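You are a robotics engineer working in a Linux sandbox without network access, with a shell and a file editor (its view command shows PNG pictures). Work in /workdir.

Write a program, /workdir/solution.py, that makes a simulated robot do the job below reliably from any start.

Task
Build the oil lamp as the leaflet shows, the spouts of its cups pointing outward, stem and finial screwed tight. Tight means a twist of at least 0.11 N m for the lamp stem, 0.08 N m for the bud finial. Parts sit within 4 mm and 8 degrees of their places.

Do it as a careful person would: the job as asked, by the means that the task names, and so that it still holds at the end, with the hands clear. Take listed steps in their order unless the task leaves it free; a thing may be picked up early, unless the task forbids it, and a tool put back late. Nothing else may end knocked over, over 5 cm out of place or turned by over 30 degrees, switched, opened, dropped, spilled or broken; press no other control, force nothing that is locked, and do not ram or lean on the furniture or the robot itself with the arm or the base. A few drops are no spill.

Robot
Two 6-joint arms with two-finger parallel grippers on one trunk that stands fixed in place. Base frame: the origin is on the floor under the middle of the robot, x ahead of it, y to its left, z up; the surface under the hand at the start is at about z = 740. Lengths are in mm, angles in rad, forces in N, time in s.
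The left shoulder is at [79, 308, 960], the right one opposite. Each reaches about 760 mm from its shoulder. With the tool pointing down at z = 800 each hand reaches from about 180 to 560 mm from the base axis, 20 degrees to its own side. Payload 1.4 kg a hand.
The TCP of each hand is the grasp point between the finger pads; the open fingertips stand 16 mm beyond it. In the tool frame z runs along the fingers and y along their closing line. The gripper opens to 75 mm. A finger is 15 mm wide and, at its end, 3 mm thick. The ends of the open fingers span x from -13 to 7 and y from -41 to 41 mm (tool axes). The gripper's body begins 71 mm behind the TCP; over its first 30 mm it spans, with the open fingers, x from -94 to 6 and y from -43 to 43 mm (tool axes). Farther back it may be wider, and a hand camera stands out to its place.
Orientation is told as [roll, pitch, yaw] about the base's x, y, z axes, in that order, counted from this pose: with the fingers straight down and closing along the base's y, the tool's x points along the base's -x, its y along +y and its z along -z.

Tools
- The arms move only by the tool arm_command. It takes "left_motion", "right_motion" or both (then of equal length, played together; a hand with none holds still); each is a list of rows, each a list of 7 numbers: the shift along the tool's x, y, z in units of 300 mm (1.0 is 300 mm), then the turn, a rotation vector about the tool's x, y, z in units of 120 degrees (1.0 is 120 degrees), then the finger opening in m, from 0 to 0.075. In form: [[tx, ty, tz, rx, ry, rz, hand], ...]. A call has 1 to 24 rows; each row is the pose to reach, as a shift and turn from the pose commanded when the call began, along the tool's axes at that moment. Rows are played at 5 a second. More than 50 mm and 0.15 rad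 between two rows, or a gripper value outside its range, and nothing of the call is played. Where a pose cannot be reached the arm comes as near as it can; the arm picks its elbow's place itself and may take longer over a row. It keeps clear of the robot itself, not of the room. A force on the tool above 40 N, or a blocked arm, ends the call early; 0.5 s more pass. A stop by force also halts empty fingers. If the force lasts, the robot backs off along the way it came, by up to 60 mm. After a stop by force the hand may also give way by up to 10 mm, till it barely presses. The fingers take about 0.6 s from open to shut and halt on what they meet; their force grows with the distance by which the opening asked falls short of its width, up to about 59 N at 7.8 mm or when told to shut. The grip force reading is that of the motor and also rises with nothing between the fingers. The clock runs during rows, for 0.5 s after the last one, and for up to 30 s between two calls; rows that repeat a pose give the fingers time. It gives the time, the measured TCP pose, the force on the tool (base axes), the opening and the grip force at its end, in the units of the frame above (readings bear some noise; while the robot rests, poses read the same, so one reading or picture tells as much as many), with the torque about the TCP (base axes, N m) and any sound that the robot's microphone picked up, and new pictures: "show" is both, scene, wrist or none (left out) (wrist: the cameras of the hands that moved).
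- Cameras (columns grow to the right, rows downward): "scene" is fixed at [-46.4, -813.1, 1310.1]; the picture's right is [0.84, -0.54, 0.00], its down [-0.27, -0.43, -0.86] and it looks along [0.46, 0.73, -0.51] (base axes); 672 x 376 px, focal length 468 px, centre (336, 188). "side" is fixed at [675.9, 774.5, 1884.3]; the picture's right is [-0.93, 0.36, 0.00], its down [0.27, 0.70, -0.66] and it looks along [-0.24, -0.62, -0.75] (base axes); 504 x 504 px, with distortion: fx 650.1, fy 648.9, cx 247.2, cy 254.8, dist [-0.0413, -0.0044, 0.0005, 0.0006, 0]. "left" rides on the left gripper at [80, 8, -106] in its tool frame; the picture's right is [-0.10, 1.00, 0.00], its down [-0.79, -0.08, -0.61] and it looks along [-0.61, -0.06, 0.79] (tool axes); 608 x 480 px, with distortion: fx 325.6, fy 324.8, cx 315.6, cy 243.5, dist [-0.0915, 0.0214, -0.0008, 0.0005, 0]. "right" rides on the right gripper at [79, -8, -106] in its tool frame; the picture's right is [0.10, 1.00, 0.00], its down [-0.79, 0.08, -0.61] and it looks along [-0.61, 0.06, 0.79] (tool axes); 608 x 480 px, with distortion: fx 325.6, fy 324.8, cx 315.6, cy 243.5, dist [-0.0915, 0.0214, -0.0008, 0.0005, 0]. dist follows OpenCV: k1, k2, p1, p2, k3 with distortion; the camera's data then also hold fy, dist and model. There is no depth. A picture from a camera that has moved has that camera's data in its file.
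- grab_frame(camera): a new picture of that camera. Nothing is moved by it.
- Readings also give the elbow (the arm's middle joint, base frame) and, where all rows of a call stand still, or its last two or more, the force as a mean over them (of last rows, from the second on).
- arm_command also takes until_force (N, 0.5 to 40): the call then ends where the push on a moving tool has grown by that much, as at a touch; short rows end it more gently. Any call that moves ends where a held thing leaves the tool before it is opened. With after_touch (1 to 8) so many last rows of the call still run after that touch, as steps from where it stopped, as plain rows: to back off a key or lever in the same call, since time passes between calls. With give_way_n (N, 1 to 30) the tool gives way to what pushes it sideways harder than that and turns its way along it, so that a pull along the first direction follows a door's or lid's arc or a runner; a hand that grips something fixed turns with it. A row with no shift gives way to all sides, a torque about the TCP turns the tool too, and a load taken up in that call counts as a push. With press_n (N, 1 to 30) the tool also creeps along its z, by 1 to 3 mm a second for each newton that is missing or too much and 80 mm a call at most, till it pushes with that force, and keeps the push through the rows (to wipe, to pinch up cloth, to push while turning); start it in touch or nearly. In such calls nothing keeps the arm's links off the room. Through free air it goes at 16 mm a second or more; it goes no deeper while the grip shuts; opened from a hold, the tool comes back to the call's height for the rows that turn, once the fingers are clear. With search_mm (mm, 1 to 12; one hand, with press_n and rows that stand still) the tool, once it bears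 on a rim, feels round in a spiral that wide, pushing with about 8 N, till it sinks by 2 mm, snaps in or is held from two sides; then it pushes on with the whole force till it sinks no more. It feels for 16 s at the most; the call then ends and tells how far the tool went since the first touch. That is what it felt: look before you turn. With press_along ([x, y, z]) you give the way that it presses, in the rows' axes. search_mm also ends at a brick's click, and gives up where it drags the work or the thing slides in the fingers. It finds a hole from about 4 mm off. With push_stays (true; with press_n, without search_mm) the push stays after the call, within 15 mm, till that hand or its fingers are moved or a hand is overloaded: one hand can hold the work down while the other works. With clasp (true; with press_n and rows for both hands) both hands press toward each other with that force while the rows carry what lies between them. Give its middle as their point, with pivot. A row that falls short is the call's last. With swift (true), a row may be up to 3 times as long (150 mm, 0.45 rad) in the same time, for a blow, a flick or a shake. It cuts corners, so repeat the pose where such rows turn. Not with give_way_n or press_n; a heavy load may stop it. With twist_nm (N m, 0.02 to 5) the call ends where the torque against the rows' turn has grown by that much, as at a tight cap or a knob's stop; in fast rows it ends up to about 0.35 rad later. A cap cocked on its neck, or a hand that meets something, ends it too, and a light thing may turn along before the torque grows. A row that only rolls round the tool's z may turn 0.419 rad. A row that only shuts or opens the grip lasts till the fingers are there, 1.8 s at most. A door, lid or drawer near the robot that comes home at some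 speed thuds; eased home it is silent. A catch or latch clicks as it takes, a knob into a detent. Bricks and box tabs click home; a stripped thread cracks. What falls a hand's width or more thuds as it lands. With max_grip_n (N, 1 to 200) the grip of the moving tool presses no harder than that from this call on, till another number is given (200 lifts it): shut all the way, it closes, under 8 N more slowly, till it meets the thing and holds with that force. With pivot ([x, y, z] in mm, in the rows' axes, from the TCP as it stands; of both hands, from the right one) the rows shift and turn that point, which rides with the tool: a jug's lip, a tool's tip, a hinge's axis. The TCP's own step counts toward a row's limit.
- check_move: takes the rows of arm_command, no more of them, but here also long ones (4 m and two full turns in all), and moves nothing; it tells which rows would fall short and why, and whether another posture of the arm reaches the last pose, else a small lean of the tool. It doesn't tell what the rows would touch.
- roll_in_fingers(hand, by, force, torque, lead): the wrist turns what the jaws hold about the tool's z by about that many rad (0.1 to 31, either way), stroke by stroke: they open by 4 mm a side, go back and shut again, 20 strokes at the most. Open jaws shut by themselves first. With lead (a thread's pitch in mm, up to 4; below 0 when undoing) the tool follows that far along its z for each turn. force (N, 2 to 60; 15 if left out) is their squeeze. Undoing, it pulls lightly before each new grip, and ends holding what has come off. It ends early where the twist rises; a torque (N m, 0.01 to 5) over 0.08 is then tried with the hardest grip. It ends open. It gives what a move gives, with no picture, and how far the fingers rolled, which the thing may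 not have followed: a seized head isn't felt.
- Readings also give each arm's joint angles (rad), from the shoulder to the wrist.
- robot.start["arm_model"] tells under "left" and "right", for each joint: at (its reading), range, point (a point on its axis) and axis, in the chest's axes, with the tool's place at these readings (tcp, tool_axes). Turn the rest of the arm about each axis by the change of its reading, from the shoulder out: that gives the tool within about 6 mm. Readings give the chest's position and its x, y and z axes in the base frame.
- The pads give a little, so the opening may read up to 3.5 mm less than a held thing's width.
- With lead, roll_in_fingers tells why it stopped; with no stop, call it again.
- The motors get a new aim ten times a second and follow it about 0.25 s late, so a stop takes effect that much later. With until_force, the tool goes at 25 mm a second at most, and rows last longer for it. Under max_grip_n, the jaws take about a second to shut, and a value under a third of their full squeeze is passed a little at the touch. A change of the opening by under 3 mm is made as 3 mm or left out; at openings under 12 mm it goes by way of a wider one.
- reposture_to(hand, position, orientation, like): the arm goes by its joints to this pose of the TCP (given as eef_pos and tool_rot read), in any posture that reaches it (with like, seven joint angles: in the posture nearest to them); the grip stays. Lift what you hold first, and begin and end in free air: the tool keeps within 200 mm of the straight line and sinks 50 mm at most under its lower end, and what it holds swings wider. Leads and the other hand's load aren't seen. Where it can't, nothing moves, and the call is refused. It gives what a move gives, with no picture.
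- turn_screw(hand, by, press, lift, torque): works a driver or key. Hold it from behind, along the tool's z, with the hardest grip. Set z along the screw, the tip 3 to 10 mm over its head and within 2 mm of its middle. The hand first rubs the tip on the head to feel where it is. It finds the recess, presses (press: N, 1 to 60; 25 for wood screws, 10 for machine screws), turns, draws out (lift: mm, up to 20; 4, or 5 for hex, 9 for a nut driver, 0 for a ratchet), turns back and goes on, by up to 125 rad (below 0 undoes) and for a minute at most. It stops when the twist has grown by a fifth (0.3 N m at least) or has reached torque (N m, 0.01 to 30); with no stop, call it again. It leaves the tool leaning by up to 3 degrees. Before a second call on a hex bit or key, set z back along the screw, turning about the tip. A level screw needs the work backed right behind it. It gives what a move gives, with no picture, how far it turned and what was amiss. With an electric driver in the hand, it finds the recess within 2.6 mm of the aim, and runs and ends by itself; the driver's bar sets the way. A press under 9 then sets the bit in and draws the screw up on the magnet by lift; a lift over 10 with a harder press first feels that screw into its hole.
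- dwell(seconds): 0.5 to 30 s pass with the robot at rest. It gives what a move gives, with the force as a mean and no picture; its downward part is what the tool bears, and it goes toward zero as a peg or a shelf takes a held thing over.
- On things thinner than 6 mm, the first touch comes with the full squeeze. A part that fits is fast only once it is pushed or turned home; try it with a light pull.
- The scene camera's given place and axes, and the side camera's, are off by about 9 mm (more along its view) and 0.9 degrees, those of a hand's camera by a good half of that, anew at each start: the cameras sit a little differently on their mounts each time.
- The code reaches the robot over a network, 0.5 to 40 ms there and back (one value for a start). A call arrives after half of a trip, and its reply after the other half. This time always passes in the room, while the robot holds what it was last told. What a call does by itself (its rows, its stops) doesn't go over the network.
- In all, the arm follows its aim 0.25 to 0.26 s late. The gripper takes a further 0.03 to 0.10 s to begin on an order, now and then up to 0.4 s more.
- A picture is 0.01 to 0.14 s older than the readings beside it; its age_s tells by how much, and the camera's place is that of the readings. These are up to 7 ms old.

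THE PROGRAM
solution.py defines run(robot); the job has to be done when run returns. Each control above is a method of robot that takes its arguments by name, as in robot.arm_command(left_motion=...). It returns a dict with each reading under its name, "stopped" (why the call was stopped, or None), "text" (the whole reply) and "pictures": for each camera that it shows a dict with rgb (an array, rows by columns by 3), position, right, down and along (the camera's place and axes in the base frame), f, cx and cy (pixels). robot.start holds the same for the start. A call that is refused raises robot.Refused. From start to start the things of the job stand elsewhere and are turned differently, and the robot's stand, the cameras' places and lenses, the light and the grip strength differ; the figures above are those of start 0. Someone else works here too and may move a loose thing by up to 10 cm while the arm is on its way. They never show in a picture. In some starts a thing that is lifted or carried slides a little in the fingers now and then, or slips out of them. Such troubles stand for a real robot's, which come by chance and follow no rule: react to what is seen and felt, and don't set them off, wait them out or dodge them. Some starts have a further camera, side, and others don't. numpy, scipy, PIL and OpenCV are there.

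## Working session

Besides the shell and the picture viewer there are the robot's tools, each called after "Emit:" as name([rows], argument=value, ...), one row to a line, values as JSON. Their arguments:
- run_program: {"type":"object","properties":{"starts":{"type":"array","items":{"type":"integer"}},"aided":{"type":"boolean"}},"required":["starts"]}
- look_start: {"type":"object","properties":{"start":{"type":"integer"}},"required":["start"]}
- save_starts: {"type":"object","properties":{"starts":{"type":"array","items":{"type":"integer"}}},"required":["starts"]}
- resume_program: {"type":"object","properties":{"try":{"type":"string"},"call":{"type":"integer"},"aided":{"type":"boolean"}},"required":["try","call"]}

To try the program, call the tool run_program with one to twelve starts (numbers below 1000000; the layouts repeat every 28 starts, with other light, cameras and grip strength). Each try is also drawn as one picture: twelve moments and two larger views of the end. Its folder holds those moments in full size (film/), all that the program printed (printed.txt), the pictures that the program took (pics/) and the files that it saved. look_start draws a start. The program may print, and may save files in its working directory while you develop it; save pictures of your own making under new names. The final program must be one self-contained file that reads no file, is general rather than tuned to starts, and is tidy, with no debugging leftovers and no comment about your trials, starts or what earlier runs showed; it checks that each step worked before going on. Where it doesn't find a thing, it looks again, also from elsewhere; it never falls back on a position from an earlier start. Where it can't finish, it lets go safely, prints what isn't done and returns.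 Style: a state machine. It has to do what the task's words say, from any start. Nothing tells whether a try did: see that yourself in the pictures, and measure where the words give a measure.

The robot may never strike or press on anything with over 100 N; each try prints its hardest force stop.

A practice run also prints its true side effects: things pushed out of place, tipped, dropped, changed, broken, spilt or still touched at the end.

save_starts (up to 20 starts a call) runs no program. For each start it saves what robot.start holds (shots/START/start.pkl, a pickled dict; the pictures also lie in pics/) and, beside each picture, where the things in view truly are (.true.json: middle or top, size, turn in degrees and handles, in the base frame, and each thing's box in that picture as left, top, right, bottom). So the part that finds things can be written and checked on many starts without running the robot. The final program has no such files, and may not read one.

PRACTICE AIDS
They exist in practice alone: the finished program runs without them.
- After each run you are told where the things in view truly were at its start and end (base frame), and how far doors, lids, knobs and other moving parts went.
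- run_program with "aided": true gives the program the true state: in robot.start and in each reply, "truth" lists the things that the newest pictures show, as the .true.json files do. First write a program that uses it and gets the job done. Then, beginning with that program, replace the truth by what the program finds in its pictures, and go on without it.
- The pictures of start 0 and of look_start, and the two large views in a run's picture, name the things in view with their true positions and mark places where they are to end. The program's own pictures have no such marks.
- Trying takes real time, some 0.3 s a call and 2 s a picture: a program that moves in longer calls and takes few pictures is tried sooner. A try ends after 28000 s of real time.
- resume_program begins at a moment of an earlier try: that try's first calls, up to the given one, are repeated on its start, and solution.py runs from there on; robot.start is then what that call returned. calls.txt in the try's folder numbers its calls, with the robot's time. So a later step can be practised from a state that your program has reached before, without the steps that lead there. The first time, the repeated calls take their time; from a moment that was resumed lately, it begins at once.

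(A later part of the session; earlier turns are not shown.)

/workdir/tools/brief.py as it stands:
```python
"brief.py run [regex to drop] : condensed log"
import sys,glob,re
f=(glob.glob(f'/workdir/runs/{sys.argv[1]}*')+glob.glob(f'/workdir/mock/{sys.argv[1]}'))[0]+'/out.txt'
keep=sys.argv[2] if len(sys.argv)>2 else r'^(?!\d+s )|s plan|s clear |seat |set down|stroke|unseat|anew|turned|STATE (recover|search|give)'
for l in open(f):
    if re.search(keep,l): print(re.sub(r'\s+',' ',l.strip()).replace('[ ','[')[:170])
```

```bash
cd /workdir && cat src/60_handling.py src/70_fitting.py
```

```text
# ---------------------------------------------------------------------------------------------
# Picking up and setting down
# ---------------------------------------------------------------------------------------------

PLAY = 14.0
DETOUR = 2.0
HEADROOM = 65.0


class Grasp(namedtuple("Grasp", "cost hand part pose width skew", defaults=[0])):
    """A hand's way to take a part: the tool's pose in the part's frame, the part's width there, and how askew it is."""

    @property
    def opening(self):
        return self.width + PLAY + 30 * self.skew


class Handling(Looking):
    """Takes parts up, and lays them elsewhere till a hand can hold them as their fitting needs."""

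    def __init__(self, robot):
        super().__init__(robot)
        self.vain_looks, self.rest_spots = [], []

    def neighbours(self, part):
        """Shapes that may hide some of a loose or held part."""
        return self.bench.shapes(part, *(other for other in self.bench.loose if norm(other.middle - part.middle) > 110))

    def examine(self, view, part):
        """Looks closely at a loose part, which may have been mistaken or moved; gives what lies there."""
        others = self.bench.shapes(part)
        found = self.judge(view, part.kind, part.pose, others, 6)
        note("examine", view, [(part.kind.shape, found.pose)], part.kind.name, found.merit, step_of(inv(part.pose) @ found.pose))  #DEV
        self.bench.loose.remove(part)
        found = self.retilt(view, found, others)
        if found.merit < (SEEN if part.kind is ARMS else PLAIN):
            unknown = view.materials.hidden | grown(view.silhouette(others), 3)
            expected = view.silhouette([(part.kind.shape, part.pose)])
            metal = grown(grown(view.materials.metal & ~unknown, -1), 1) & grown(expected, 50)
            pieces = [blob for blob in blobs(metal, 60) if (blob & expected).any()]
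            other = pieces and self.recognise(view, np.any(pieces, 0), unknown, others, True)
            if other: note("anew", view, [(other.kind.shape, other.pose)], other.kind.name, other.merit, other.middle, lean_of(other.pose) / DEG)  #DEV
            if other and other.merit > found.merit + 0.04:
                found = other
        change = inv(part.pose) @ found.pose
        agrees = found.kind is part.kind and norm(found.middle - part.middle) < 9 and lean_of(change) < 9 * DEG
        if found.merit < SEEN - 0.1 * agrees:
            raise Interrupted(f"the {part.kind.name} is not where it was")
        self.enlist(found)
        return found

    def refind(self, view, part):
        """Corrects the pose of a part that is about to be gripped."""
        if part not in self.bench.loose:
            return self.see_lamp(view, 3)
        modes = upright_freedom(part.pose, part.kind.shape.centre, 1.5, [0.015, 0.015, 0.03])
        found = fit(view, part.kind.shape, part.pose, modes, self.neighbours(part), 2)
        note("refind", view, [(part.kind.shape, found.pose)], part.kind.name, found.score, found.count, step_of(inv(part.pose) @ found.pose))  #DEV
        if found.score < min(SEEN - 0.05, 0.7 * part.merit) - 0.03 * min(len(self.vain_looks) - 1, 4):
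            raise Interrupted(f"the {part.kind.name} is not where it was")
        part.pose = found.pose

    def tool_for(self, grasp, back=0):
        return self.bench.pose_of(grasp.part) @ grasp.pose @ shift(0, 0, -back)

    def approach(self, grasp):
        """Brings the open fingers to just before a part, and gives the view from there."""
        grasp.hand.asked = min(grasp.opening + 12, OPEN)
        self.travel(grasp.hand, self.tool_for(grasp, 42), hold=2)
        return grasp.hand.look()

    def close_on(self, grasp):
        hand = grasp.hand
        hand.asked = min(grasp.opening, OPEN)
        hand.line(self.tool_for(grasp, 18), 12, hold=2)
        self.refind(hand.look(), grasp.part)
        hand.line(self.tool_for(grasp, 8), 5)
        loose_arm = grasp.part.kind is ARMS and grasp.part in self.bench.loose
        sunk = np.clip(self.bench.grounding(grasp.part)[2, 3], 0, 3.5) if loose_arm else 0
        hand.line(self.tool_for(grasp, sunk - 1.2), 4, touching=True)
        note("at grasp", None, [], step_of(inv(self.tool_for(grasp)) @ hand.tool), hand.reading("contact_force"))  #DEV
        if norm((hand.tool - self.tool_for(grasp))[:3, 3]) > (14 if grasp.part in self.bench.loose else 7):
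            hand.synced = False
            raise Interrupted(f"something keeps the fingers from the {grasp.part.kind.name}")
        self.shut(grasp)

    def shut(self, grasp):
        opening = grasp.hand.grip(0)
        note("grip", None, [], opening)  #DEV
        if not grasp.width - 5 - 15 * grasp.skew < opening < grasp.opening - 5:
            raise Interrupted(f"the fingers missed the {grasp.part.kind.name}")

    def lift(self, grasp):
        """Takes up what the fingers have closed on, and looks how it sits in them."""
        hand, part = grasp.hand, grasp.part
        held = inv(hand.tool) @ part.pose
        hand.part, hand.width, hand.held = part, grasp.width, shift(0, -apply(held, grasp.pose[:3, 3])[1], 0) @ held
        self.bench.loose.remove(part)
        hand.line(shift(0, 0, max(32, part.kind.depth + 8)) @ hand.tool, 8, hold=2)
        self.check_grip(hand)
        self.see_held(hand.look())

    def see_held(self, view):
        """Finds how the part sits in the fingers, even if it has slid, or they have turned it square to themselves."""
        hand = view.hand
        part, shape = hand.part, hand.part.kind.shape
        part.pose, pad = view.tool @ hand.held, inv(hand.held) @ shift(0, 0, 8)
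        others, axis = self.neighbours(part), hand.held[:3, 2]
        found = fit(view, shape, part.pose, freedom([1.5, 0.7, 1.5], [0.02, 0.04, 0.03], pad), others, 2)
        for share in (0, 0.5, 1) if abs(axis[1]) > 0.15 else (0,):
            held = turn(share * np.arcsin(axis[1]) * unit(np.cross(Y, axis)), 9 * Z) @ hand.held
            modes = freedom([4, 1, 4], [0.04, 0.2, 0.06], inv(held) @ shift(0, 0, 8))
            wide = fit(view, shape, view.tool @ held, modes, others, 3)
            found = wide if wide.score > found.score + 0.04 else found
        note("held", view, [(shape, found.pose)], found.score, wide.score, found.count, step_of(inv(part.pose @ pad) @ found.pose @ pad))  #DEV
        hand.held, hand.match = inv(view.tool) @ found.pose, found.score

    def let_go(self, hand):
        """Opens the fingers and draws them back, as far as the arm can."""
        hand.part = None
        hand.grip(max(hand.asked, hand.reading("opening") + PLAY + 2))
        hand.sync()
        way = hand.tool @ shift(np.outer(np.arange(0, 43, 6), -Z))
        hand.line(way[np.cumprod(hand.joints_for(way[1:])[1] > 0).sum()], 10, hold=2)

    def taking(self, hand, part, tools, openings, obstacles):
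        """Cost of taking up a part at these tool poses; those that have failed before cost more."""
        eyes = (tools @ shift(0, 0, -30) @ hand.mount())[..., :3, 3]
        return (effort(hand, self.bench.grounding(part) @ tools, openings, obstacles) + blindness(eyes, part.middle, obstacles)
                + sum(norm(eyes - eye) < 50 for eye in self.vain_looks))

    def pick_efforts(self, part, obstacles):
        """Cost of each hand, hold and roll for taking up a part."""
        kind = part.kind
        tools, openings = part.pose @ kind.grasps, kind.widths[:, None] + PLAY
        return np.array([self.taking(hand, part, tools, openings, obstacles) for hand in self.hands]) + kind.roll_costs

    def skew_grasps(self, part, fitting):
        """Each hand's best makeshift grasp for laying a part elsewhere: askew across it, or by its ends if it is short."""
        kind, obstacles = part.kind, self.bench.obstacles(part)
        for hand in self.hands if kind.waist else []:
            poses = (inv(part.pose) @ shift(apply(part.pose, kind.waist * Z)) @ SLANTS).reshape(-1, 4, 4)
            endwise = (abs(poses[:, 2, 1]) > 0.97) & (kind is FINIALS)
            skews = np.where(endwise, norm(poses[:, :2, 1]), abs(poses[:, 2, 1]))
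            widths = np.where(endwise, np.ptp(kind.shape.points[:, 2]), kind.widths[0])
            costs = self.taking(hand, part, part.pose @ poses, widths + PLAY + 5 * np.round(6 * skews), obstacles)
            costs += np.where(skews < 0.75, 8 * skews ** 2 + endwise * (3 + 20 * skews ** 2), np.inf)
            best = costs.argmin()
            yield Grasp(costs[best] + 1 + DETOUR + fitting.min(), hand, part, poses[best], widths[best], skews[best])

    def fitting_efforts(self, kind, bench):
        """Cost of each hand, hold and roll for bringing a part to the best of the free seats."""
        seats = np.array([bench.seat_pose(kind, seat) for seat in bench.free_seats(kind)])
        tools, obstacles = seats[:, None, None] @ kind.grasps, bench.obstacles()
        costs = np.array([effort(hand, tools, kind.widths[:, None] + PLAY, obstacles, HEADROOM).min(0)
                          for hand in self.hands])
        return (costs.min(-1, keepdims=True) if kind.round else costs) + kind.hold_costs[:, None]

    def best_grasp(self, parts, costs):
        """The cheapest of the grasps whose costs are given for each part, hand, hold and roll."""
        which, side, hold, roll = np.unravel_index(costs.argmin(), costs.shape)
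        kind = parts[which].kind
        return Grasp(costs.min(), self.hands[side], parts[which], kind.grasps[hold, roll], kind.widths[hold])

    def free_spots(self, kind, obstacles):
        """Places on the board with room for a part."""
        size = norm(kind.shape.points[:, :2] - kind.shape.centre[:2]).max()
        spots = apply(self.bench.board, np.mgrid[-150:151:10, -360:361:10, :1].reshape(3, -1).T)
        spots = spots[self.bench.on_board(spots, max(size + 8, 30)) & (norm(spots - self.bench.site) > 125 + size)]
        room = obstacles.tree.query(spots + 12 * Z)[0] - size
        return thinned(spots[np.argsort(-room)[:(room > 16).sum()]], 50)

    def crowding(self, kind, poses, obstacles):
        """Cost of resting poses that leave little room round the part."""
        points = apply(poses, kind.balls[::2, :3])
        room = obstacles.tree.query(points, distance_upper_bound=40)[0].min(-1)
        fits = (room > 14) & self.bench.on_board(points, 6).all(-1)
        return np.where(fits, 0.3 * (1 - np.minimum(room, 40) / 40), np.inf)

    def roadmap(self, part, fitting):
        """Values of resting poses and of holds, given what each hand and hold costs in fitting the part.

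        Gives the poses (spot, rest, direction), the cost that is left from each, and the cost that is
        left for each hand and hold where the part is set down at least once more.
        """
        kind, obstacles = part.kind, self.bench.obstacles(part, later=True)
        rests = kind.rests[:1] if kind is CUPS else kind.rests
        poses = kind.resting(DIRECTIONS[None] @ rests[:, None], self.free_spots(kind, obstacles)[:, None, None])
        costs = np.stack([effort(hand, poses[..., None, :, :] @ kind.holds, kind.widths + PLAY, obstacles)
                          for hand in self.hands], -2)
        if kind is not ARMS:
            costs[:, 0] = costs[:, 0].min(1, keepdims=True)
        crowding = self.crowding(kind, poses, obstacles)
        onward = np.full(fitting.shape, np.inf)
        for _ in range(4):
            left = crowding + (costs + np.minimum(fitting, onward)).min((-1, -2))
            onward = DETOUR + (costs + left[..., None, None]).min((0, 1, 2), initial=np.inf)
        return poses, left, onward

    def best_rest(self, hand, fitting):
        """The resting pose for the held part that serves best for what is still to be done with it."""
        part, kind, obstacles = hand.part, hand.part.kind, self.bench.obstacles(later=True)

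        def bother(poses):
            tools = poses @ inv(hand.held)
            return (effort(hand, tools, hand.width + PLAY, obstacles) + self.crowding(kind, poses, obstacles)
                    + norm(tools[..., :3, 3] - hand.tool[:3, 3]) / 2000
                    + sum(0.7 * (norm(poses[..., :3, 3] - spot) < 70) for spot in self.rest_spots))

        poses, left, onward = self.roadmap(part, fitting)
        spots = apply(poses, kind.shape.centre)[..., None, :] * [1, 1, 0] + BOARD * Z
        rolls = np.zeros(1) if kind is ARMS else np.array([0.5, -0.5]) * np.pi - heading(inv(hand.held)[:3, 1])
        poses = kind.resting(frame(poses[..., None, :3, :3]) @ spin(rolls), spots)
        costs = bother(poses) + np.minimum(left, 20)[..., None]
        choices = list(zip(costs.ravel(), poses.reshape(-1, 4, 4)))
        if costs.min(initial=np.inf) > 6:
            as_held = kind.resting(DIRECTIONS[:, None] @ frame((hand.tool @ hand.held)[:3, :3]), spots[:, 0, 0, 0])
            for poses, costs in zip(as_held, bother(as_held)):
                for k in np.argsort(costs)[:min(4, np.isfinite(costs).sum())]:
                    left = self.pick_efforts(Part(kind, poses[k]), obstacles) + np.minimum(fitting, onward)[..., None]
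                    choices.append((costs[k] + min(left.min(), 20) + 2, poses[k]))
        cost, pose = min(choices, key=lambda choice: choice[0], default=(np.inf, None))
        if not np.isfinite(cost):
            raise Interrupted(f"no room to set the {kind.name} down")
        note("set down", None, [], kind.name, hand.name, pose[:3, 3], lean_of(pose) / DEG, cost, len(spots))  #DEV
        return pose

    def set_down(self, hand, fitting):
        part, pose = hand.part, self.best_rest(hand, fitting)
        self.rest_spots.append(pose[:3, 3])
        self.travel(hand, shift(0, 0, 28) @ pose @ inv(hand.held))
        self.see_held(hand.look())
        hand.line(shift(0, 0, -5) @ pose @ inv(hand.held), 5, hold=2, touching=True)
        self.check_grip(hand)
        part.pose = hand.tool @ hand.held
        note("down", None, [], step_of(inv(pose) @ part.pose), hand.reading("contact_force"))  #DEV
        self.bench.loose.append(part)
        self.let_go(hand)
        self.examine(hand.look(), part)


# ---------------------------------------------------------------------------------------------
# Fitting a held part to the lamp
# ---------------------------------------------------------------------------------------------

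AIMS = np.r_[np.zeros((3, 3)), 1.3 * toward(np.array([0, 180, 90, 270]) * DEG)]
FAINT = 0.27
STROKE = 170 * DEG
TIGHT = 0.35


class Fitting(Handling):
    """Lines a held part up with its seat by sight and lowers it; turns the lamp and its screws."""

    def see_fitted(self, views, part, others=(), doubts=(1,)):
        """Measures a part on the lamp; gives the best fit, and its pose in the frame of its seat."""
        kind, bench = part.kind, self.bench
        seat, others = bench.seat_pose(kind, part.seat), [*bench.lamp_shapes(part), *others]
        guess = seat @ shift(0, 0, np.clip((inv(seat) @ bench.pose_of(part))[2, 3], 0, kind.thread))
        modes = freedom([0.6, 0.6, 1.2 if kind.round else 0.7], [0.015, 0.025, 0.03])
        found = max((fit(view, kind.shape, guess, modes * doubt, others, 2) for view in views for doubt in doubts),
                    key=lambda each: each.score * min(each.count, 80))
        note("fitted", views[0], [(kind.shape, found.pose)], kind.name, part.seat, found.score, found.count, step_of(inv(seat) @ found.pose))  #DEV
        if found.score > FAINT:
            part.pose = inv(bench.lamp.pose) @ found.pose
        return found, inv(seat) @ found.pose

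    def see_seat(self, view, seat, doubt=2.0):
        hand = view.hand
        self.see_lamp(view, doubt)
        arm = self.bench.bearer(hand.part.kind, seat)
        if arm:
            self.see_fitted([view], arm, [(CUP, view.tool @ hand.held)])

    def sight(self, hand, seat):
        """Looks at lamp and held part, and gives the part's pose in the seat's frame."""
        view, kind = hand.look(), hand.part.kind
        self.see_seat(view, seat)
        modes = freedom([0.6, 0.3, 0.6], [0.01, 0.02, 0.015], inv(hand.held) @ shift(0, 0, 8))
        found = fit(view, kind.shape, view.tool @ hand.held, modes, self.bench.lamp_shapes())
        pose = found.pose
        if found.score < 0.75 * hand.match:
            self.see_held(view)
            pose = view.tool @ hand.held
        local = inv(self.bench.seat_pose(kind, seat)) @ pose
        note("sight", view, [(kind.shape, pose)] + self.bench.lamp_shapes(), self.lamp_score, found.score, step_of(local), hand.reading("contact_force"))  #DEV
        return local

    def over(self, hand, seat, height, roll=0.0):
        """Tool pose that has the held part so high over its seat."""
        return self.bench.seat_pose(hand.part.kind, seat) @ shift(0, 0, height) @ spin(roll) @ inv(hand.held)

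    def best_seat(self, hand):
        """The free seat to which the held part is brought most easily: (cost, seat, roll)."""
        kind, obstacles = hand.part.kind, self.bench.obstacles()
        rolls, choices = ROLLS if kind.round else np.zeros(1), []
        for seat in self.bench.free_seats(kind):
            tools = self.over(hand, seat, 0, rolls)
            costs = effort(hand, tools, hand.width + PLAY, obstacles, HEADROOM - 8)
            costs += 0.2 * hand.joints_for(tools)[0][:, 5] ** 2
            choices.append((costs.min(), seat, rolls[costs.argmin()]))
        return min(choices)

    def line_up(self, hand, seat, aim):
        """Turns the wrist joints till a turn of the shoulder alone would lead the tip to a point of the seat's mouth.

        Gives the shoulder's turn that takes the tip 3 mm into the mouth, or None if it is beside the mouth and too low.
        """
        kind = hand.part.kind
        hand.relax()
        for _ in range(5):
            local = self.sight(hand, seat)
            tool, joints, place = hand.tool, hand.joints, self.bench.seat_pose(kind, seat)
            tip, mouth = apply(place @ local, kind.tip), apply(place, kind.tip + aim + kind.depth * Z)
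            slides, turns = np.split(hand.kinematics.jacobian(joints + hand.deviation(joints)), 2)
            turns = tool[:3, :3] @ turns
            slides = tool[:3, :3] @ slides + np.cross(turns.T, tip - tool[:3, 3]).T
            twist = 0 if kind.round else -heading(local[:3, 0])
            wrist = np.linalg.solve(np.r_[slides, turns[2:]][:, [1, 3, 4, 5]], np.r_[mouth - tip, twist])[1:]
            miss, low = norm(slides[:2, 3:5] @ wrist[:2]), tip[2] < mouth[2] + 1
            note("  miss", None, [], (slides[:, 3:5] @ wrist[:2])[:2], twist / DEG, tip[2] - mouth[2])  #DEV
            if low and miss > 3.5:
                return None
            if low or miss < 0.5 and abs(twist) < 1 * DEG:
                break
            hand.creep(np.r_[0, 0, 0, wrist])
        return -max(tip[2] - mouth[2] + 3, 1) / slides[2, 1]

    def lower(self, hand, drop):
        """Brings the hovering part down by a turn of the shoulder alone."""
        aims, start = np.tile(hand.aim, (4, 1)), hand.bearing(hand.joints)[1] + hand.lags[int(drop > 0), 1]
        aims[:, 1] = start + np.linspace(0, drop + 0.003 * np.sign(drop), 4)
        hand.play(aims)

    def push(self, hand, seat, roll):
        """Pushes the held part toward its seat as long as it sinks, and gives its pose in the seat's frame."""
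        kind = hand.part.kind
        for beyond in (4, 10, 18):
            hand.line(self.over(hand, seat, kind.thread - beyond, roll), 3, touching=True)
            self.check_grip(hand)
            local = self.sight(hand, seat)
            short = kind.tip_offset(local)[2]
            regripped = 1.5 < short < kind.depth - 6 and self.grip_higher(hand, seat)
            if not regripped and not kind.home < short < kind.depth - 3.5 or norm(kind.tip_offset(local)[:2]) > 6:
                break
        return local

    def grip_higher(self, hand, seat):
        """Shifts the grip on an arm that is in its slot, if the fingertips would meet the hub before it is home."""
        tips = apply(inv(self.bench.lamp.pose) @ self.over(hand, seat, 0), finger_shape(hand.width).points)
        dip = (HUB_TOP - tips[norm(tips[:, :2]) < 31, 2]).max(initial=0)
        if dip > 0.5:
            pose = hand.tool @ hand.held
            hand.relax()
            hand.grip(hand.width + 8)
            hand.line(shift(0, 0, dip + 2.5) @ hand.tool, 3, touching=True)
            hand.grip(0)
            hand.held = inv(hand.tool) @ pose
        return dip > 0.5

    def insert(self, hand, seat, roll):
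        """Slides the held part home. Where it lands on the rim, that tells how far from the camera it truly is."""
        kind, drift, hover = hand.part.kind, np.zeros(3), 9
        self.travel(hand, self.over(hand, seat, kind.depth + 24, roll), hold=2)
        view = hand.look()
        self.see_held(view)
        self.see_seat(view, seat, 5)
        for aim in AIMS:
            hand.line(self.over(hand, seat, kind.depth + hover, roll), 5)
            drop = self.line_up(hand, seat, aim - drift)
            if drop is None:
                hand.line(shift(0, 0, 18) @ hand.tool, 4, touching=True)
                hover += 4
                continue
            self.lower(hand, drop)
            local = self.push(hand, seat, roll)
            landing = kind.tip_offset(local)
            if landing[2] < kind.home and norm(landing[:2]) < 5:
                return hand.line(self.over(hand, seat, min(landing[2], kind.thread), roll), 3, touching=True)
            pose = self.bench.seat_pose(kind, seat) @ local
            if abs(landing[2] - kind.depth) < 4.5:
                ray = unit(apply(pose, kind.tip) - (hand.tool @ hand.mount())[:3, 3])
                pose = shift(ray * np.clip(0.8 * (kind.depth - landing[2]) / min(ray[2], -0.3), -3, 3)) @ pose
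                drift = np.clip(drift + 0.5 * (landing - aim), -2, 2) * [1, 1, 0]
            hand.held = inv(hand.tool) @ pose
            hand.line(shift(0, 0, kind.depth + 14 - landing[2]) @ hand.tool, 4, touching=True)
        raise Interrupted(f"the {kind.name} does not go into its seat")

    def sits(self, part, views):
        """Whether the views, as far as they show a fitted part, have it in its seat, and a cup's spout pointing outward."""
        found, local = self.see_fitted(views, part)
        if found.score < SEEN:
            found, local = self.see_fitted(views, part, doubts=(1, 3))
        if found.count < 40:
            return True
        if part.kind is CUPS:
            turns, others = found.pose @ spin(np.arange(4) * np.pi / 2), self.bench.lamp_shapes(part)
            merits = sum(turn_merits(view, CUP, turns, others) for view in views)
            note("spout", None, [], merits - merits[0])  #DEV
            if merits.max() > merits[0] + 10:
                return False
        return found.score > FAINT and norm(local[:3, 3]) < 4 + part.kind.thread and lean_of(local) < 7 * DEG

    def leave(self, hand, part):
        """Lets go of a seated part and looks that it has stayed."""
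        self.let_go(hand)
        view = hand.look()
        self.see_lamp(view, 4)
        if not self.sits(part, [view]):
            raise Interrupted(f"the {part.kind.name} may not sit in its place")

    def unseat(self, view, part):
        """Takes a part that is off its seat for a loose one again."""
        pose = self.bench.pose_of(part)
        self.bench.fitted.remove(part)
        found = self.judge(view, part.kind, pose @ shift(0, 0, 4), self.bench.lamp_shapes(), 4, 0.15)
        note("unseated", view, [(part.kind.shape, found.pose)], found.merit, step_of(inv(pose) @ found.pose))  #DEV
        if found.merit > SEEN:
            self.enlist(found)
        raise Interrupted(f"the {part.kind.name} does not sit in its place")

    # Moving the lamp, and screwing

    def lamp_moves(self, angle, offset=np.zeros(3)):
        """Small displacements that add up to a turn about the lamp's axis and a shift."""
        parts = np.linspace(0, 1, int(max(abs(angle) / 0.1, norm(offset) / 12)) + 2)[:, None]
        return shift(parts * offset) @ turn(parts * angle * Z, self.bench.lamp.pose[:3, 3])

    def best_stroke(self, handles, moves):
        """The grasp on one of these parts that follows the moves best, and which part of them it can follow."""
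        bench, choices = self.bench, []
        for part in handles:
            tools = moves[:, None, None] @ bench.pose_of(part) @ part.kind.grasps
            obstacles, openings = bench.obstacles(part), part.kind.widths[:, None] + PLAY
            for hand in self.hands:
                reach = np.cumprod(hand.strain(tools) < 0.4, 0)[1:].mean(0)
                costs = effort(hand, tools[0], openings, obstacles) + (lean_of(tools[0] @ DOWN) / (25 * DEG)) ** 2
                costs += np.where(reach > 0, 3 / np.maximum(reach, 0.01), np.inf) + 0.3 * (hand in self.away)
                best = np.unravel_index(costs.argmin(), costs.shape)
                choices.append((Grasp(costs[best], hand, part, part.kind.grasps[best], part.kind.widths[best[0]]), reach[best]))
        grasp, reach = min(choices, key=lambda choice: choice[0].cost)
        note("stroke", None, [], grasp.part.kind.name, grasp.hand.name, grasp.cost, lean_of(self.tool_for(grasp) @ DOWN) / DEG, reach)  #DEV
        if not np.isfinite(grasp.cost):
            raise Interrupted(f"no hand can turn the {grasp.part.kind.name}")
        self.see_lamp(self.approach(grasp), 5)
        self.close_on(grasp)
        return grasp, reach

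    def sweep(self, hand, tools, **options):
        """Leads a hand through tool poses, of which it stands at the first."""
        joints, room = hand.joints_for(tools[1:])
        if room[:len(room) // 2 + 1].min() < -0.005:
            raise OutOfReach("out of reach")
        hand.follow(joints[np.minimum.accumulate(room) > -0.005], **options)

    def move_lamp(self, angle):
        """Turns the lamp on its foot and draws it toward its site.

        By the stem it turns clockwise only, and the hand bears some of its weight, as the stem may slip in the fingers.
        """
        bench = self.bench
        handles = (bench.fitted_of(STEMS) or bench.fitted_of(ARMS)).values()
        offset = (bench.site - bench.lamp.pose[:3, 3]) * [1, 1, 0]
        offset = unit(offset) * (min(norm(offset), 15) if handles else norm(offset) + 20)
        angle += np.sign(angle) * 6 * DEG
        grasp, reach = self.best_stroke(handles or [bench.lamp], self.lamp_moves(angle, offset))
        hand, before, tool = grasp.hand, bench.lamp.pose, grasp.hand.tool
        by_stem = grasp.part.kind is STEMS
        try:
            self.sweep(hand, shift(0, 0, 12 * by_stem) @ self.lamp_moves(reach * angle, reach * offset) @ self.tool_for(grasp))
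            note("swept", None, [], hand.reading("moment"), hand.reading("contact_force"))  #DEV
            hand.relax()
        finally:
            bench.lamp.pose = standing(place_of(hand.tool @ inv(tool) @ before))
        self.let_go(hand)
        self.see_lamp(hand.look(), 5, np.arange(-12, 24 - by_stem * reach * angle / DEG, 12))
        note("turned", None, [], reach * angle / DEG, reach * offset, heading((inv(before) @ bench.lamp.pose)[:3, 0]) / DEG, bench.lamp.pose[:3, 3] - before[:3, 3])  #DEV

    def twist(self, hand, tools):
        """One stroke of screwing; tells whether the thread resists with several times the twist that is asked."""
        try:
            self.sweep(hand, tools, twist_nm=TIGHT - 0.1)
        except Resisted as stop:
            note("resisted", None, [], str(stop), hand.reading("moment"))  #DEV
            self.sweep(hand, self.lamp_moves(-0.16) @ hand.tool, hold=2)
        return hand.reading("moment")[2] > TIGHT

    def screw(self, part):
        """Turns a seated part clockwise, stroke by stroke, till it resists or the whole lamp turns along."""
        grasp, reach = self.best_stroke([part], self.lamp_moves(-STROKE))
        hand, bench = grasp.hand, self.bench
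        start = shift(-bench.pose_of(part)[:3, 3]) @ self.tool_for(grasp)

        def stroke(height):
            return self.lamp_moves(-reach * STROKE) @ shift(bench.pose_of(part)[:3, 3] + height * Z) @ start

        for _ in range(int((part.kind.thread + 4) * 2 * np.pi / (reach * STROKE))):
            before, resists = bench.lamp.pose, self.twist(hand, stroke(-2))
            moment, force = hand.reading("moment"), hand.reading("contact_force")  #DEV
            hand.relax()
            hand.grip(grasp.width + 2 * PLAY)
            view = hand.look()
            self.see_lamp(view, 5, range(-36, 36, 12) if resists else (0, -12))
            height = self.see_fitted([view], part)[1][2, 3]
            turned = abs(wrap(heading((inv(before) @ bench.lamp.pose)[:3, 0]), SLOTS[1])) > 8 * DEG
            note("screwed", None, [], height, step_of(inv(before) @ bench.lamp.pose), moment, force)  #DEV
            part.tight = (resists or turned) and height < 2
            if part.tight:
                return self.let_go(hand)
            hand.sync()
            self.sweep(hand, stroke(1)[::-1])
            self.shut(grasp)
        raise Interrupted(f"the {part.kind.name} does not get tight")
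```

```bash
cd /workdir && cat src/80_states.py
```

```text
# ---------------------------------------------------------------------------------------------
# The job
# ---------------------------------------------------------------------------------------------

HARD = 3.0
PATIENCE = 24


class Builder(Fitting):
    """The state machine. Each state is a method that does its step, checks it, and gives the next state."""

    def __init__(self, robot):
        super().__init__(robot)
        self.troubles = (Interrupted, robot.Refused, ValueError, IndexError, cv2.error)
        self.grasp = self.fitting = self.angle = self.lost_at = None
        self.direct = self.cleared = False
        self.best_progress = self.attempts = self.refits = self.turns = 0

    def run(self):
        state = self.survey
        while state:
            note("STATE", None, [], state.__name__)  #DEV
            try:
                state = state()
            except self.troubles as trouble:
                print(f"{state.__name__}: {trouble}")
                if not isinstance(trouble, Interrupted): print(__import__("traceback").format_exc())  #DEV
                self.attempts += 2
                state = self.recover
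            if state and self.attempts > PATIENCE:
                state = self.give_up

    @property
    def holder(self):
        return next((hand for hand in self.hands if hand.part), None)

    def slack_screw(self):
        return next((part for part in self.bench.fitted if part.kind.thread and not part.tight), None)

    def next_kind(self):
        return next((kind for kind in LEAFLET_ORDER if self.bench.free_seats(kind)), None)

    def loose_of(self, kind):
        return [part for part in self.bench.loose if part.kind is kind]

    def all_picks(self, parts, bench):
        return np.array([self.pick_efforts(part, bench.obstacles(part)) for part in parts])

    def lamp_turns(self):
        """The angles by which the lamp may be turned, the least first, each with its cost."""
        steps = range(-18, 0) if self.bench.fitted_of(STEMS) else [*range(-10, 0), *range(1, 11)]
        return [(step * 18 * DEG, 0.8 + 0.1 * abs(step) + 0.4 * self.turns) for step in sorted(steps, key=abs)]

    def way_to_uncover(self, parts, cost):
        """Whether turning the lamp, or drawing it away, would free one of these parts; sets the angle and the site."""
        bench = self.bench
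        away = min(((bench.lamp.middle - part.middle) * [1, 1, 0] for part in parts), key=norm)
        if norm(away) > 170 or self.attempts < 2:
            return False
        then, self.angle = min((self.all_picks(parts, bench.turned(angle)).min() + bother, angle)
                               for angle, bother in self.lamp_turns()[:8])
        note("uncover", None, [], cost, then, self.angle / DEG, away)  #DEV
        if then > 2 * HARD:
            sites = bench.lamp.pose[:3, 3] + 25 * toward(heading(away) + np.array([0, 45, -45, 80, -80]) * DEG)
            bench.site = sites[bench.on_board(sites, 55).argmax()]
        return then < cost or not np.isfinite(cost)

    def choose_site(self):
        """Chooses where to build: where the lamp stands, unless a place nearby is much easier to reach."""
        bench = self.bench
        here = standing(place_of(bench.lamp.pose))[:3, 3]
        spots = apply(bench.board, np.mgrid[-90:91:10, -300:61:10, :1].reshape(3, -1).T)
        spots = np.r_[[here], spots[norm(spots - (bench.board @ RACK_SEATS[0])[:3, 3]) > 150]]
        near, far = np.sort([norm((spots - hand.shoulder)[:, :2]) for hand in self.hands], 0)
        racker = min(self.hands, key=lambda hand: norm((bench.board @ RACK[1])[:3, 3] - hand.shoulder))
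        costs = (np.maximum(norm((spots - racker.shoulder)[:, :2]) - 390, 0) / 100) ** 2 + (np.maximum(near - 400, 0) / 100) ** 2
        costs += (np.clip(far - 430, 0, 150) / 150) ** 2 + (np.maximum(330 - spots[:, 0], 0) / 30) ** 2
        costs += norm(spots - here) / 350 + 1.0 * (norm(spots - here) > 0)
        costs += sum(0.4 * (norm((spots - part.middle)[:, :2]) < 135) for part in bench.loose if part.kind is not ARMS)
        bench.site = spots[costs.argmin() if not bench.fitted else 0]
        note("site", None, [], here, bench.site, costs[0], costs.min())  #DEV

    # States

    def survey(self):
        """Finds the base, calibrates both arms on it, and maps the bench."""
        first = self.find_lamp()
        self.places = self.places or [place_of(self.bench.lamp.pose)]
        for hand in sorted(self.hands, key=lambda hand: hand is not first):
            self.calibrate_hand(hand, 7)
        if not any(hand.calibrated for hand in self.hands):
            raise Interrupted("the base shows too badly to calibrate an arm on it")
        self.map_furniture()
        self.explore()
        self.choose_site()
        return self.choose

    def search(self):
        """Looks for the parts whose places are not known."""
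        self.explore(self.lost_at)
        self.lost_at = None
        lacking = [kind.name for kind in LEAFLET_ORDER if self.missing(kind) > 0]
        if lacking:
            print("not found:", ", ".join(lacking))
            self.attempts += 6
        return self.choose

    def choose(self):
        """Decides what the leaflet asks for next, and how to go about it."""
        progress = len(self.bench.fitted) + sum(part.tight for part in self.bench.fitted)
        self.attempts += 1
        if progress > self.best_progress:
            self.best_progress, self.attempts, self.turns = progress, 0, 0
            self.vain_looks, self.rest_spots = [], []
        kind = self.next_kind()
        if self.slack_screw():
            return self.tighten
        if not kind:
            return self.inspect
        if not self.loose_of(kind) or self.lost_at is not None:
            return self.search
        return self.plan if self.cleared else self.clear

    def clear(self):
        """Picks out a part that might roll off the board, or could hardly be taken from under the lamp's arms later."""
        bench = self.bench
        for part in sorted(bench.loose, key=lambda part: (not bench.may_roll_off(part), norm(part.middle - bench.site))):
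            if bench.may_roll_off(part) or part.kind is not ARMS and norm(part.middle - bench.site) < 240:
                now, later = (self.pick_efforts(part, bench.obstacles(part, later=later)) for later in (False, True))
                if bench.may_roll_off(part) and self.attempts < 6 or later.min() > now.min() + 1:
                    self.fitting = self.fitting_efforts(part.kind, bench).min(-1).clip(max=20)
                    onward = self.roadmap(part, self.fitting)[2].clip(max=40)
                    grasps = [self.best_grasp([part], (now + onward[..., None])[None]), *self.skew_grasps(part, self.fitting)]
                    self.grasp, self.direct = min(grasps, key=lambda grasp: grasp.cost), False
                    note("clear", None, [], part.kind.name, part.middle, now.min(), later.min(), self.grasp.cost)  #DEV
                    if np.isfinite(self.grasp.cost):
                        self.attempts -= 1
                        return self.pick
        self.cleared, self.angle = True, 0
        return self.turn if norm(bench.site - bench.lamp.pose[:3, 3]) > 30 else self.choose

    def plan(self):
        """Picks a part and a grasp, and weighs turning the lamp or laying the part elsewhere first."""
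        kind, bench = self.next_kind(), self.bench
        parts = self.loose_of(kind)
        picks, fitting = self.all_picks(parts, bench), self.fitting_efforts(kind, bench)
        if picks.min() > HARD and self.way_to_uncover(parts, picks.min()):
            return self.turn
        self.grasp, self.direct, self.angle = self.best_grasp(parts, picks + fitting), True, 0
        cost, best_fitting = self.grasp.cost, fitting
        for angle, bother in self.lamp_turns() if kind.count > 1 and np.isfinite(picks.min()) else []:
            if cost > bother + kind.hold_costs.min() + 0.3:
                fitted = self.fitting_efforts(kind, bench.turned(angle)) + bother
                best_fitting = np.minimum(best_fitting, fitted)
                if (picks + fitted).min() < cost:
                    cost, self.angle = (picks + fitted).min(), angle
        self.fitting = best_fitting.min(-1)
        if cost > DETOUR + self.fitting.min() + 0.5:
            onward = self.roadmap(parts[picks.min((1, 2, 3)).argmin()], self.fitting)[2]
            detour = self.best_grasp(parts, picks + onward[..., None])
            if detour.cost < cost:
                cost, self.grasp, self.direct, self.angle = detour.cost, detour, False, 0
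        for part in parts if cost > HARD else []:
            for skew in self.skew_grasps(part, self.fitting):
                if skew.cost < cost:
                    cost, self.grasp, self.direct, self.angle = skew.cost, skew, False, 0
        note("plan", None, [], kind.name, self.grasp.part.middle, self.grasp.hand.name, self.direct, self.angle / DEG, cost, picks.min(), fitting.min(), self.grasp.skew)  #DEV
        if not np.isfinite(cost):
            self.lost_at = parts[0].middle
            bench.loose.remove(parts[0])
            raise Interrupted(f"no hand can take the {kind.name} as it lies")
        return self.turn if self.angle else self.pick

    def turn(self):
        self.turns += bool(self.angle)
        self.move_lamp(self.angle)
        return self.choose

    def pick(self):
        """Looks at the part from close by, and takes it if it lies as planned."""
        grasp = self.grasp
        self.lost_at, planned = grasp.part.middle, self.tool_for(grasp)
        self.vain_looks.append((self.tool_for(grasp, 30) @ grasp.hand.mount())[:3, 3])
        part = self.examine(self.approach(grasp), grasp.part)
        if part.kind.round or part.kind is CUPS and not self.direct and self.attempts > 4:
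            grasp = grasp._replace(pose=spin(heading((inv(part.pose) @ grasp.part.pose)[:3, 0])) @ grasp.pose)
        tools = np.array([planned, part.pose @ grasp.pose])
        self.lost_at, change = None, step_of(inv(tools[0]) @ tools[1])
        grounded = np.array([self.bench.grounding(grasp.part), self.bench.grounding(part)]) @ tools
        before, now = effort(grasp.hand, grounded, grasp.opening, self.bench.obstacles(part))
        moved = norm(change[:3]) > 16 or norm(change[3:]) > 12 * DEG
        if part.kind is not grasp.part.kind or moved or now > before + 2.5 and self.attempts < 6:
            note("replan", None, [], change, before, now)  #DEV
            self.vain_looks.pop()
            self.attempts += 0.5
            return self.choose
        grasp = grasp._replace(part=part)
        self.close_on(grasp)
        self.lift(grasp)
        self.vain_looks.pop()
        self.refits = 0
        return self.mount if self.direct else self.lay_down

    def lay_down(self):
        self.direct = False
        self.set_down(self.holder, self.fitting)
        return self.choose

    def mount(self):
        """Puts the held part in its seat."""
        hand = self.holder
        part = hand.part
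        cost, seat, roll = self.best_seat(hand)
        note("seat", None, [], part.kind.name, hand.name, seat, cost, roll / DEG, lean_of(self.over(hand, seat, 0, roll) @ DOWN) / DEG)  #DEV
        self.refits += 1
        if not np.isfinite(cost) or self.refits > 2:
            return self.lay_down
        self.insert(hand, seat, roll)
        part.seat = seat
        part.pose = inv(self.bench.lamp.pose) @ self.bench.seat_pose(part.kind, seat) @ shift(0, 0, part.kind.thread)
        self.bench.fitted.append(part)
        self.leave(hand, part)
        return self.choose

    def tighten(self):
        self.screw(self.slack_screw())
        return self.choose

    def inspect(self):
        """Looks the finished lamp over, and takes the hands away."""
        self.check_lamp(min(self.hands, key=lambda hand: hand in self.away))
        for hand in self.hands:
            self.park(hand)
        print("The lamp is built.")

    def recover(self):
        """Gets the working hand clear, and looks again at the lamp."""
        hand = self.holder or min(self.hands, key=lambda hand: hand in self.away)
        self.withdraw(hand)
        if self.bench.site is None:
            return self.survey
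        self.check_lamp(hand)
        if hand.part:
            return self.mount if self.direct else self.lay_down
        return self.choose

    def give_up(self):
        """Puts down what is held, takes the hands away and tells what is not done."""
        for hand in sorted(self.hands, key=lambda hand: not hand.part):
            with contextlib.suppress(*self.troubles):
                self.withdraw(hand)
                if hand.part:
                    self.set_down(hand, self.fitting)
            with contextlib.suppress(*self.troubles):
                self.park(hand)
        undone = [f"{len(self.bench.free_seats(kind))} x {kind.name} not fitted"
                  for kind in LEAFLET_ORDER if self.bench.free_seats(kind)]
        undone += [f"{part.kind.name} not tight" for part in [self.slack_screw()] if part]
        print("Not done:", "; ".join(undone) or "the last look at the lamp")
        self.attempts = 0

    # Recovery

    def withdraw(self, hand):
        """Backs a hand off from whatever it was doing, and notices if it has lost its part."""
        if hand.part and hand.grip(0) < 0.5 * hand.width:
            print(f"the {hand.part.kind.name} has fallen")
            self.lost_at, hand.part = hand.tool[:3, 3], None
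        with contextlib.suppress(Interrupted):
            if hand.part:
                hand.sync()
                hand.line(shift(0, 0, hand.part.kind.depth + 10) @ hand.tool, 6, touching=True)
            elif self.bench.obstacles().clearance(hand.tool, hand_balls(hand)) < 15:
                self.let_go(hand)

    def check_lamp(self, hand):
        """Finds the lamp anew, and makes sure from two sides that the parts on it are in their seats."""
        bench, views = self.bench, []
        for yaws in ((-45, -25, 0), (45, 25)):
            tools = self.outlooks(hand, apply(bench.lamp.pose, 90 * Z), (220, 260, 300, 350), yaws, (0, 12, 24, 36), 930)
            if len(tools):
                distance = norm((tools @ hand.mount())[:, :3, 3] - bench.lamp.middle)
                views.append(self.look_from(hand, tools[np.argmin(hand.strain(tools) + distance / 200)]))
                try:
                    self.see_lamp(views[-1], 6, (0, -12, 12, -72, 72, -144, 144))
                except Interrupted:
                    self.find_lamp(hand)
                    self.choose_site()
                    self.cleared, views = False, []
        last = bench.fitted[-1].kind if bench.fitted else None
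        for part in [part for part in bench.fitted if part.kind in (last, CUPS) and not part.tight]:
            if views and not self.sits(part, views):
                self.lost_at = bench.pose_of(part)[:3, 3]
                self.unseat(views[-1], part)


def run(robot):
    Builder(robot).run()
```

```bash
cd /workdir && python tools/brief.py 048_start168 | head -150 | cut -c1-220
```

```text
35s clear stem [519.69 -114.61 757.94] 0.75 inf 4.79
38s anew#47 stem 0.52 [520.94 -118.01 757.99] 81.44
40s set down stem right [349.74 -386.44 762.58] 92.70 2.22 51
43s clear finial [345.88 -475.97 755.48] 0.46 0.46 2.71
45s anew#55 finial 0.45 [344.6 -473.53 760.45] 65.71
47s set down finial right [471.84 -330.66 749. ] 0.00 0.32 56
49s clear cup [234.57 -77.14 764.14] 0.09 inf 2.11
50s set down cup right [267.02 215.31 749. ] 0.00 0.24 32
51s clear cup [263.7 -205.49 763.45] 0.00 4.13 2.08
53s set down cup right [253.08 -391.39 749. ] 0.00 0.29 29
54s plan arm [404.31 110.21 779.04] right True 0.00 0.81 0.00 0.24 0
55s seat arm right 0 0.08 0.00 14.61
mount: the arm does not go into its seat
59s STATE recover
60s seat arm right 0 1.18 0.00 7.71
mount: the arm has slipped out of the fingers
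62s STATE recover
the arm has fallen
63s STATE search
71s plan arm [404.05 68.16 778.8 ] right True 0.00 0.92 0.00 0.24 0
72s seat arm right 0 3.00 0.00 5.35
mount: the arm does not go into its seat
76s STATE recover
77s seat arm right 0 2.97 0.00 3.67
mount: the arm does not go into its seat
82s STATE recover
83s seat arm right 4 2.16 0.00 11.44
84s set down arm right [272.97 -282.9 765.3 ] 10.00 0.65 7
84s plan arm [269.55 -258.69 764.87] right True 0.00 0.43 0.00 0.24 0
pick: something keeps the fingers from the arm
84s STATE recover
86s plan arm [404.48 194.13 779.79] left True 0.00 1.03 0.00 0.24 0
86s seat arm left 4 0.32 0.00 20.32
89s plan arm [269.16 -257.41 765.26] right True 0.00 0.39 0.00 0.24 0
92s anew#260 arm 0.56 [282.96 -259.59 755.13] 78.77
92s plan arm [406.67 236.85 780.82] left True 0.00 1.32 0.00 0.24 0
92s seat arm left 0 0.19 0.00 24.61
mount: stopped in row 7 (left hand): the held thing left the tool; the commanded pose is now the measured one
93s STATE recover
the arm has fallen
94s STATE search
96s plan arm [404.73 152.09 779.1 ] left True 0.00 1.68 0.00 0.24 0
96s seat arm left 0 0.22 0.00 25.87
mount: the arm does not go into its seat
100s STATE recover
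101s seat arm left 0 0.18 0.00 25.70
mount: the arm does not go into its seat
106s STATE recover
108s seat arm left 0 0.19 0.00 25.70
108s set down arm left [265.93 71.27 765.3 ] 10.00 1.41 5
108s plan arm [267.45 31.18 766.49] left True 0.00 1.33 0.00 0.24 0
109s seat arm left 0 2.14 0.00 25.27
mount: the arm does not go into its seat
114s STATE recover
115s seat arm left 0 2.21 0.00 25.70
mount: the arm does not go into its seat
119s STATE recover
121s seat arm left 0 2.34 0.00 26.18
121s set down arm left [456.15 89.12 765.3 ] 10.00 1.45 5
122s plan arm [450.82 49.76 765.99] left True 0.00 1.33 0.00 0.24 0
pick: the arm is not where it was
122s STATE recover
124s plan arm [450.64 51.66 764.34] left True 0.00 1.33 0.00 0.24 0
127s anew#444 finial 0.27 [468.52 80.11 759.32] 89.67
pick: the arm is not where it was
127s STATE recover
128s STATE search
131s plan arm [421. 187.97 755.4 ] left False 0.00 4.73 0.04 0.24 0
pick: the fingers missed the arm
131s STATE give_up
Not done: 4 x arm not fitted; 1 x collar not fitted; 1 x stem not fitted; 5 x cup not fitted; 1 x dish not fitted; 1 x finial not fitted
REAL 1497.242558479309 RSS 322
```

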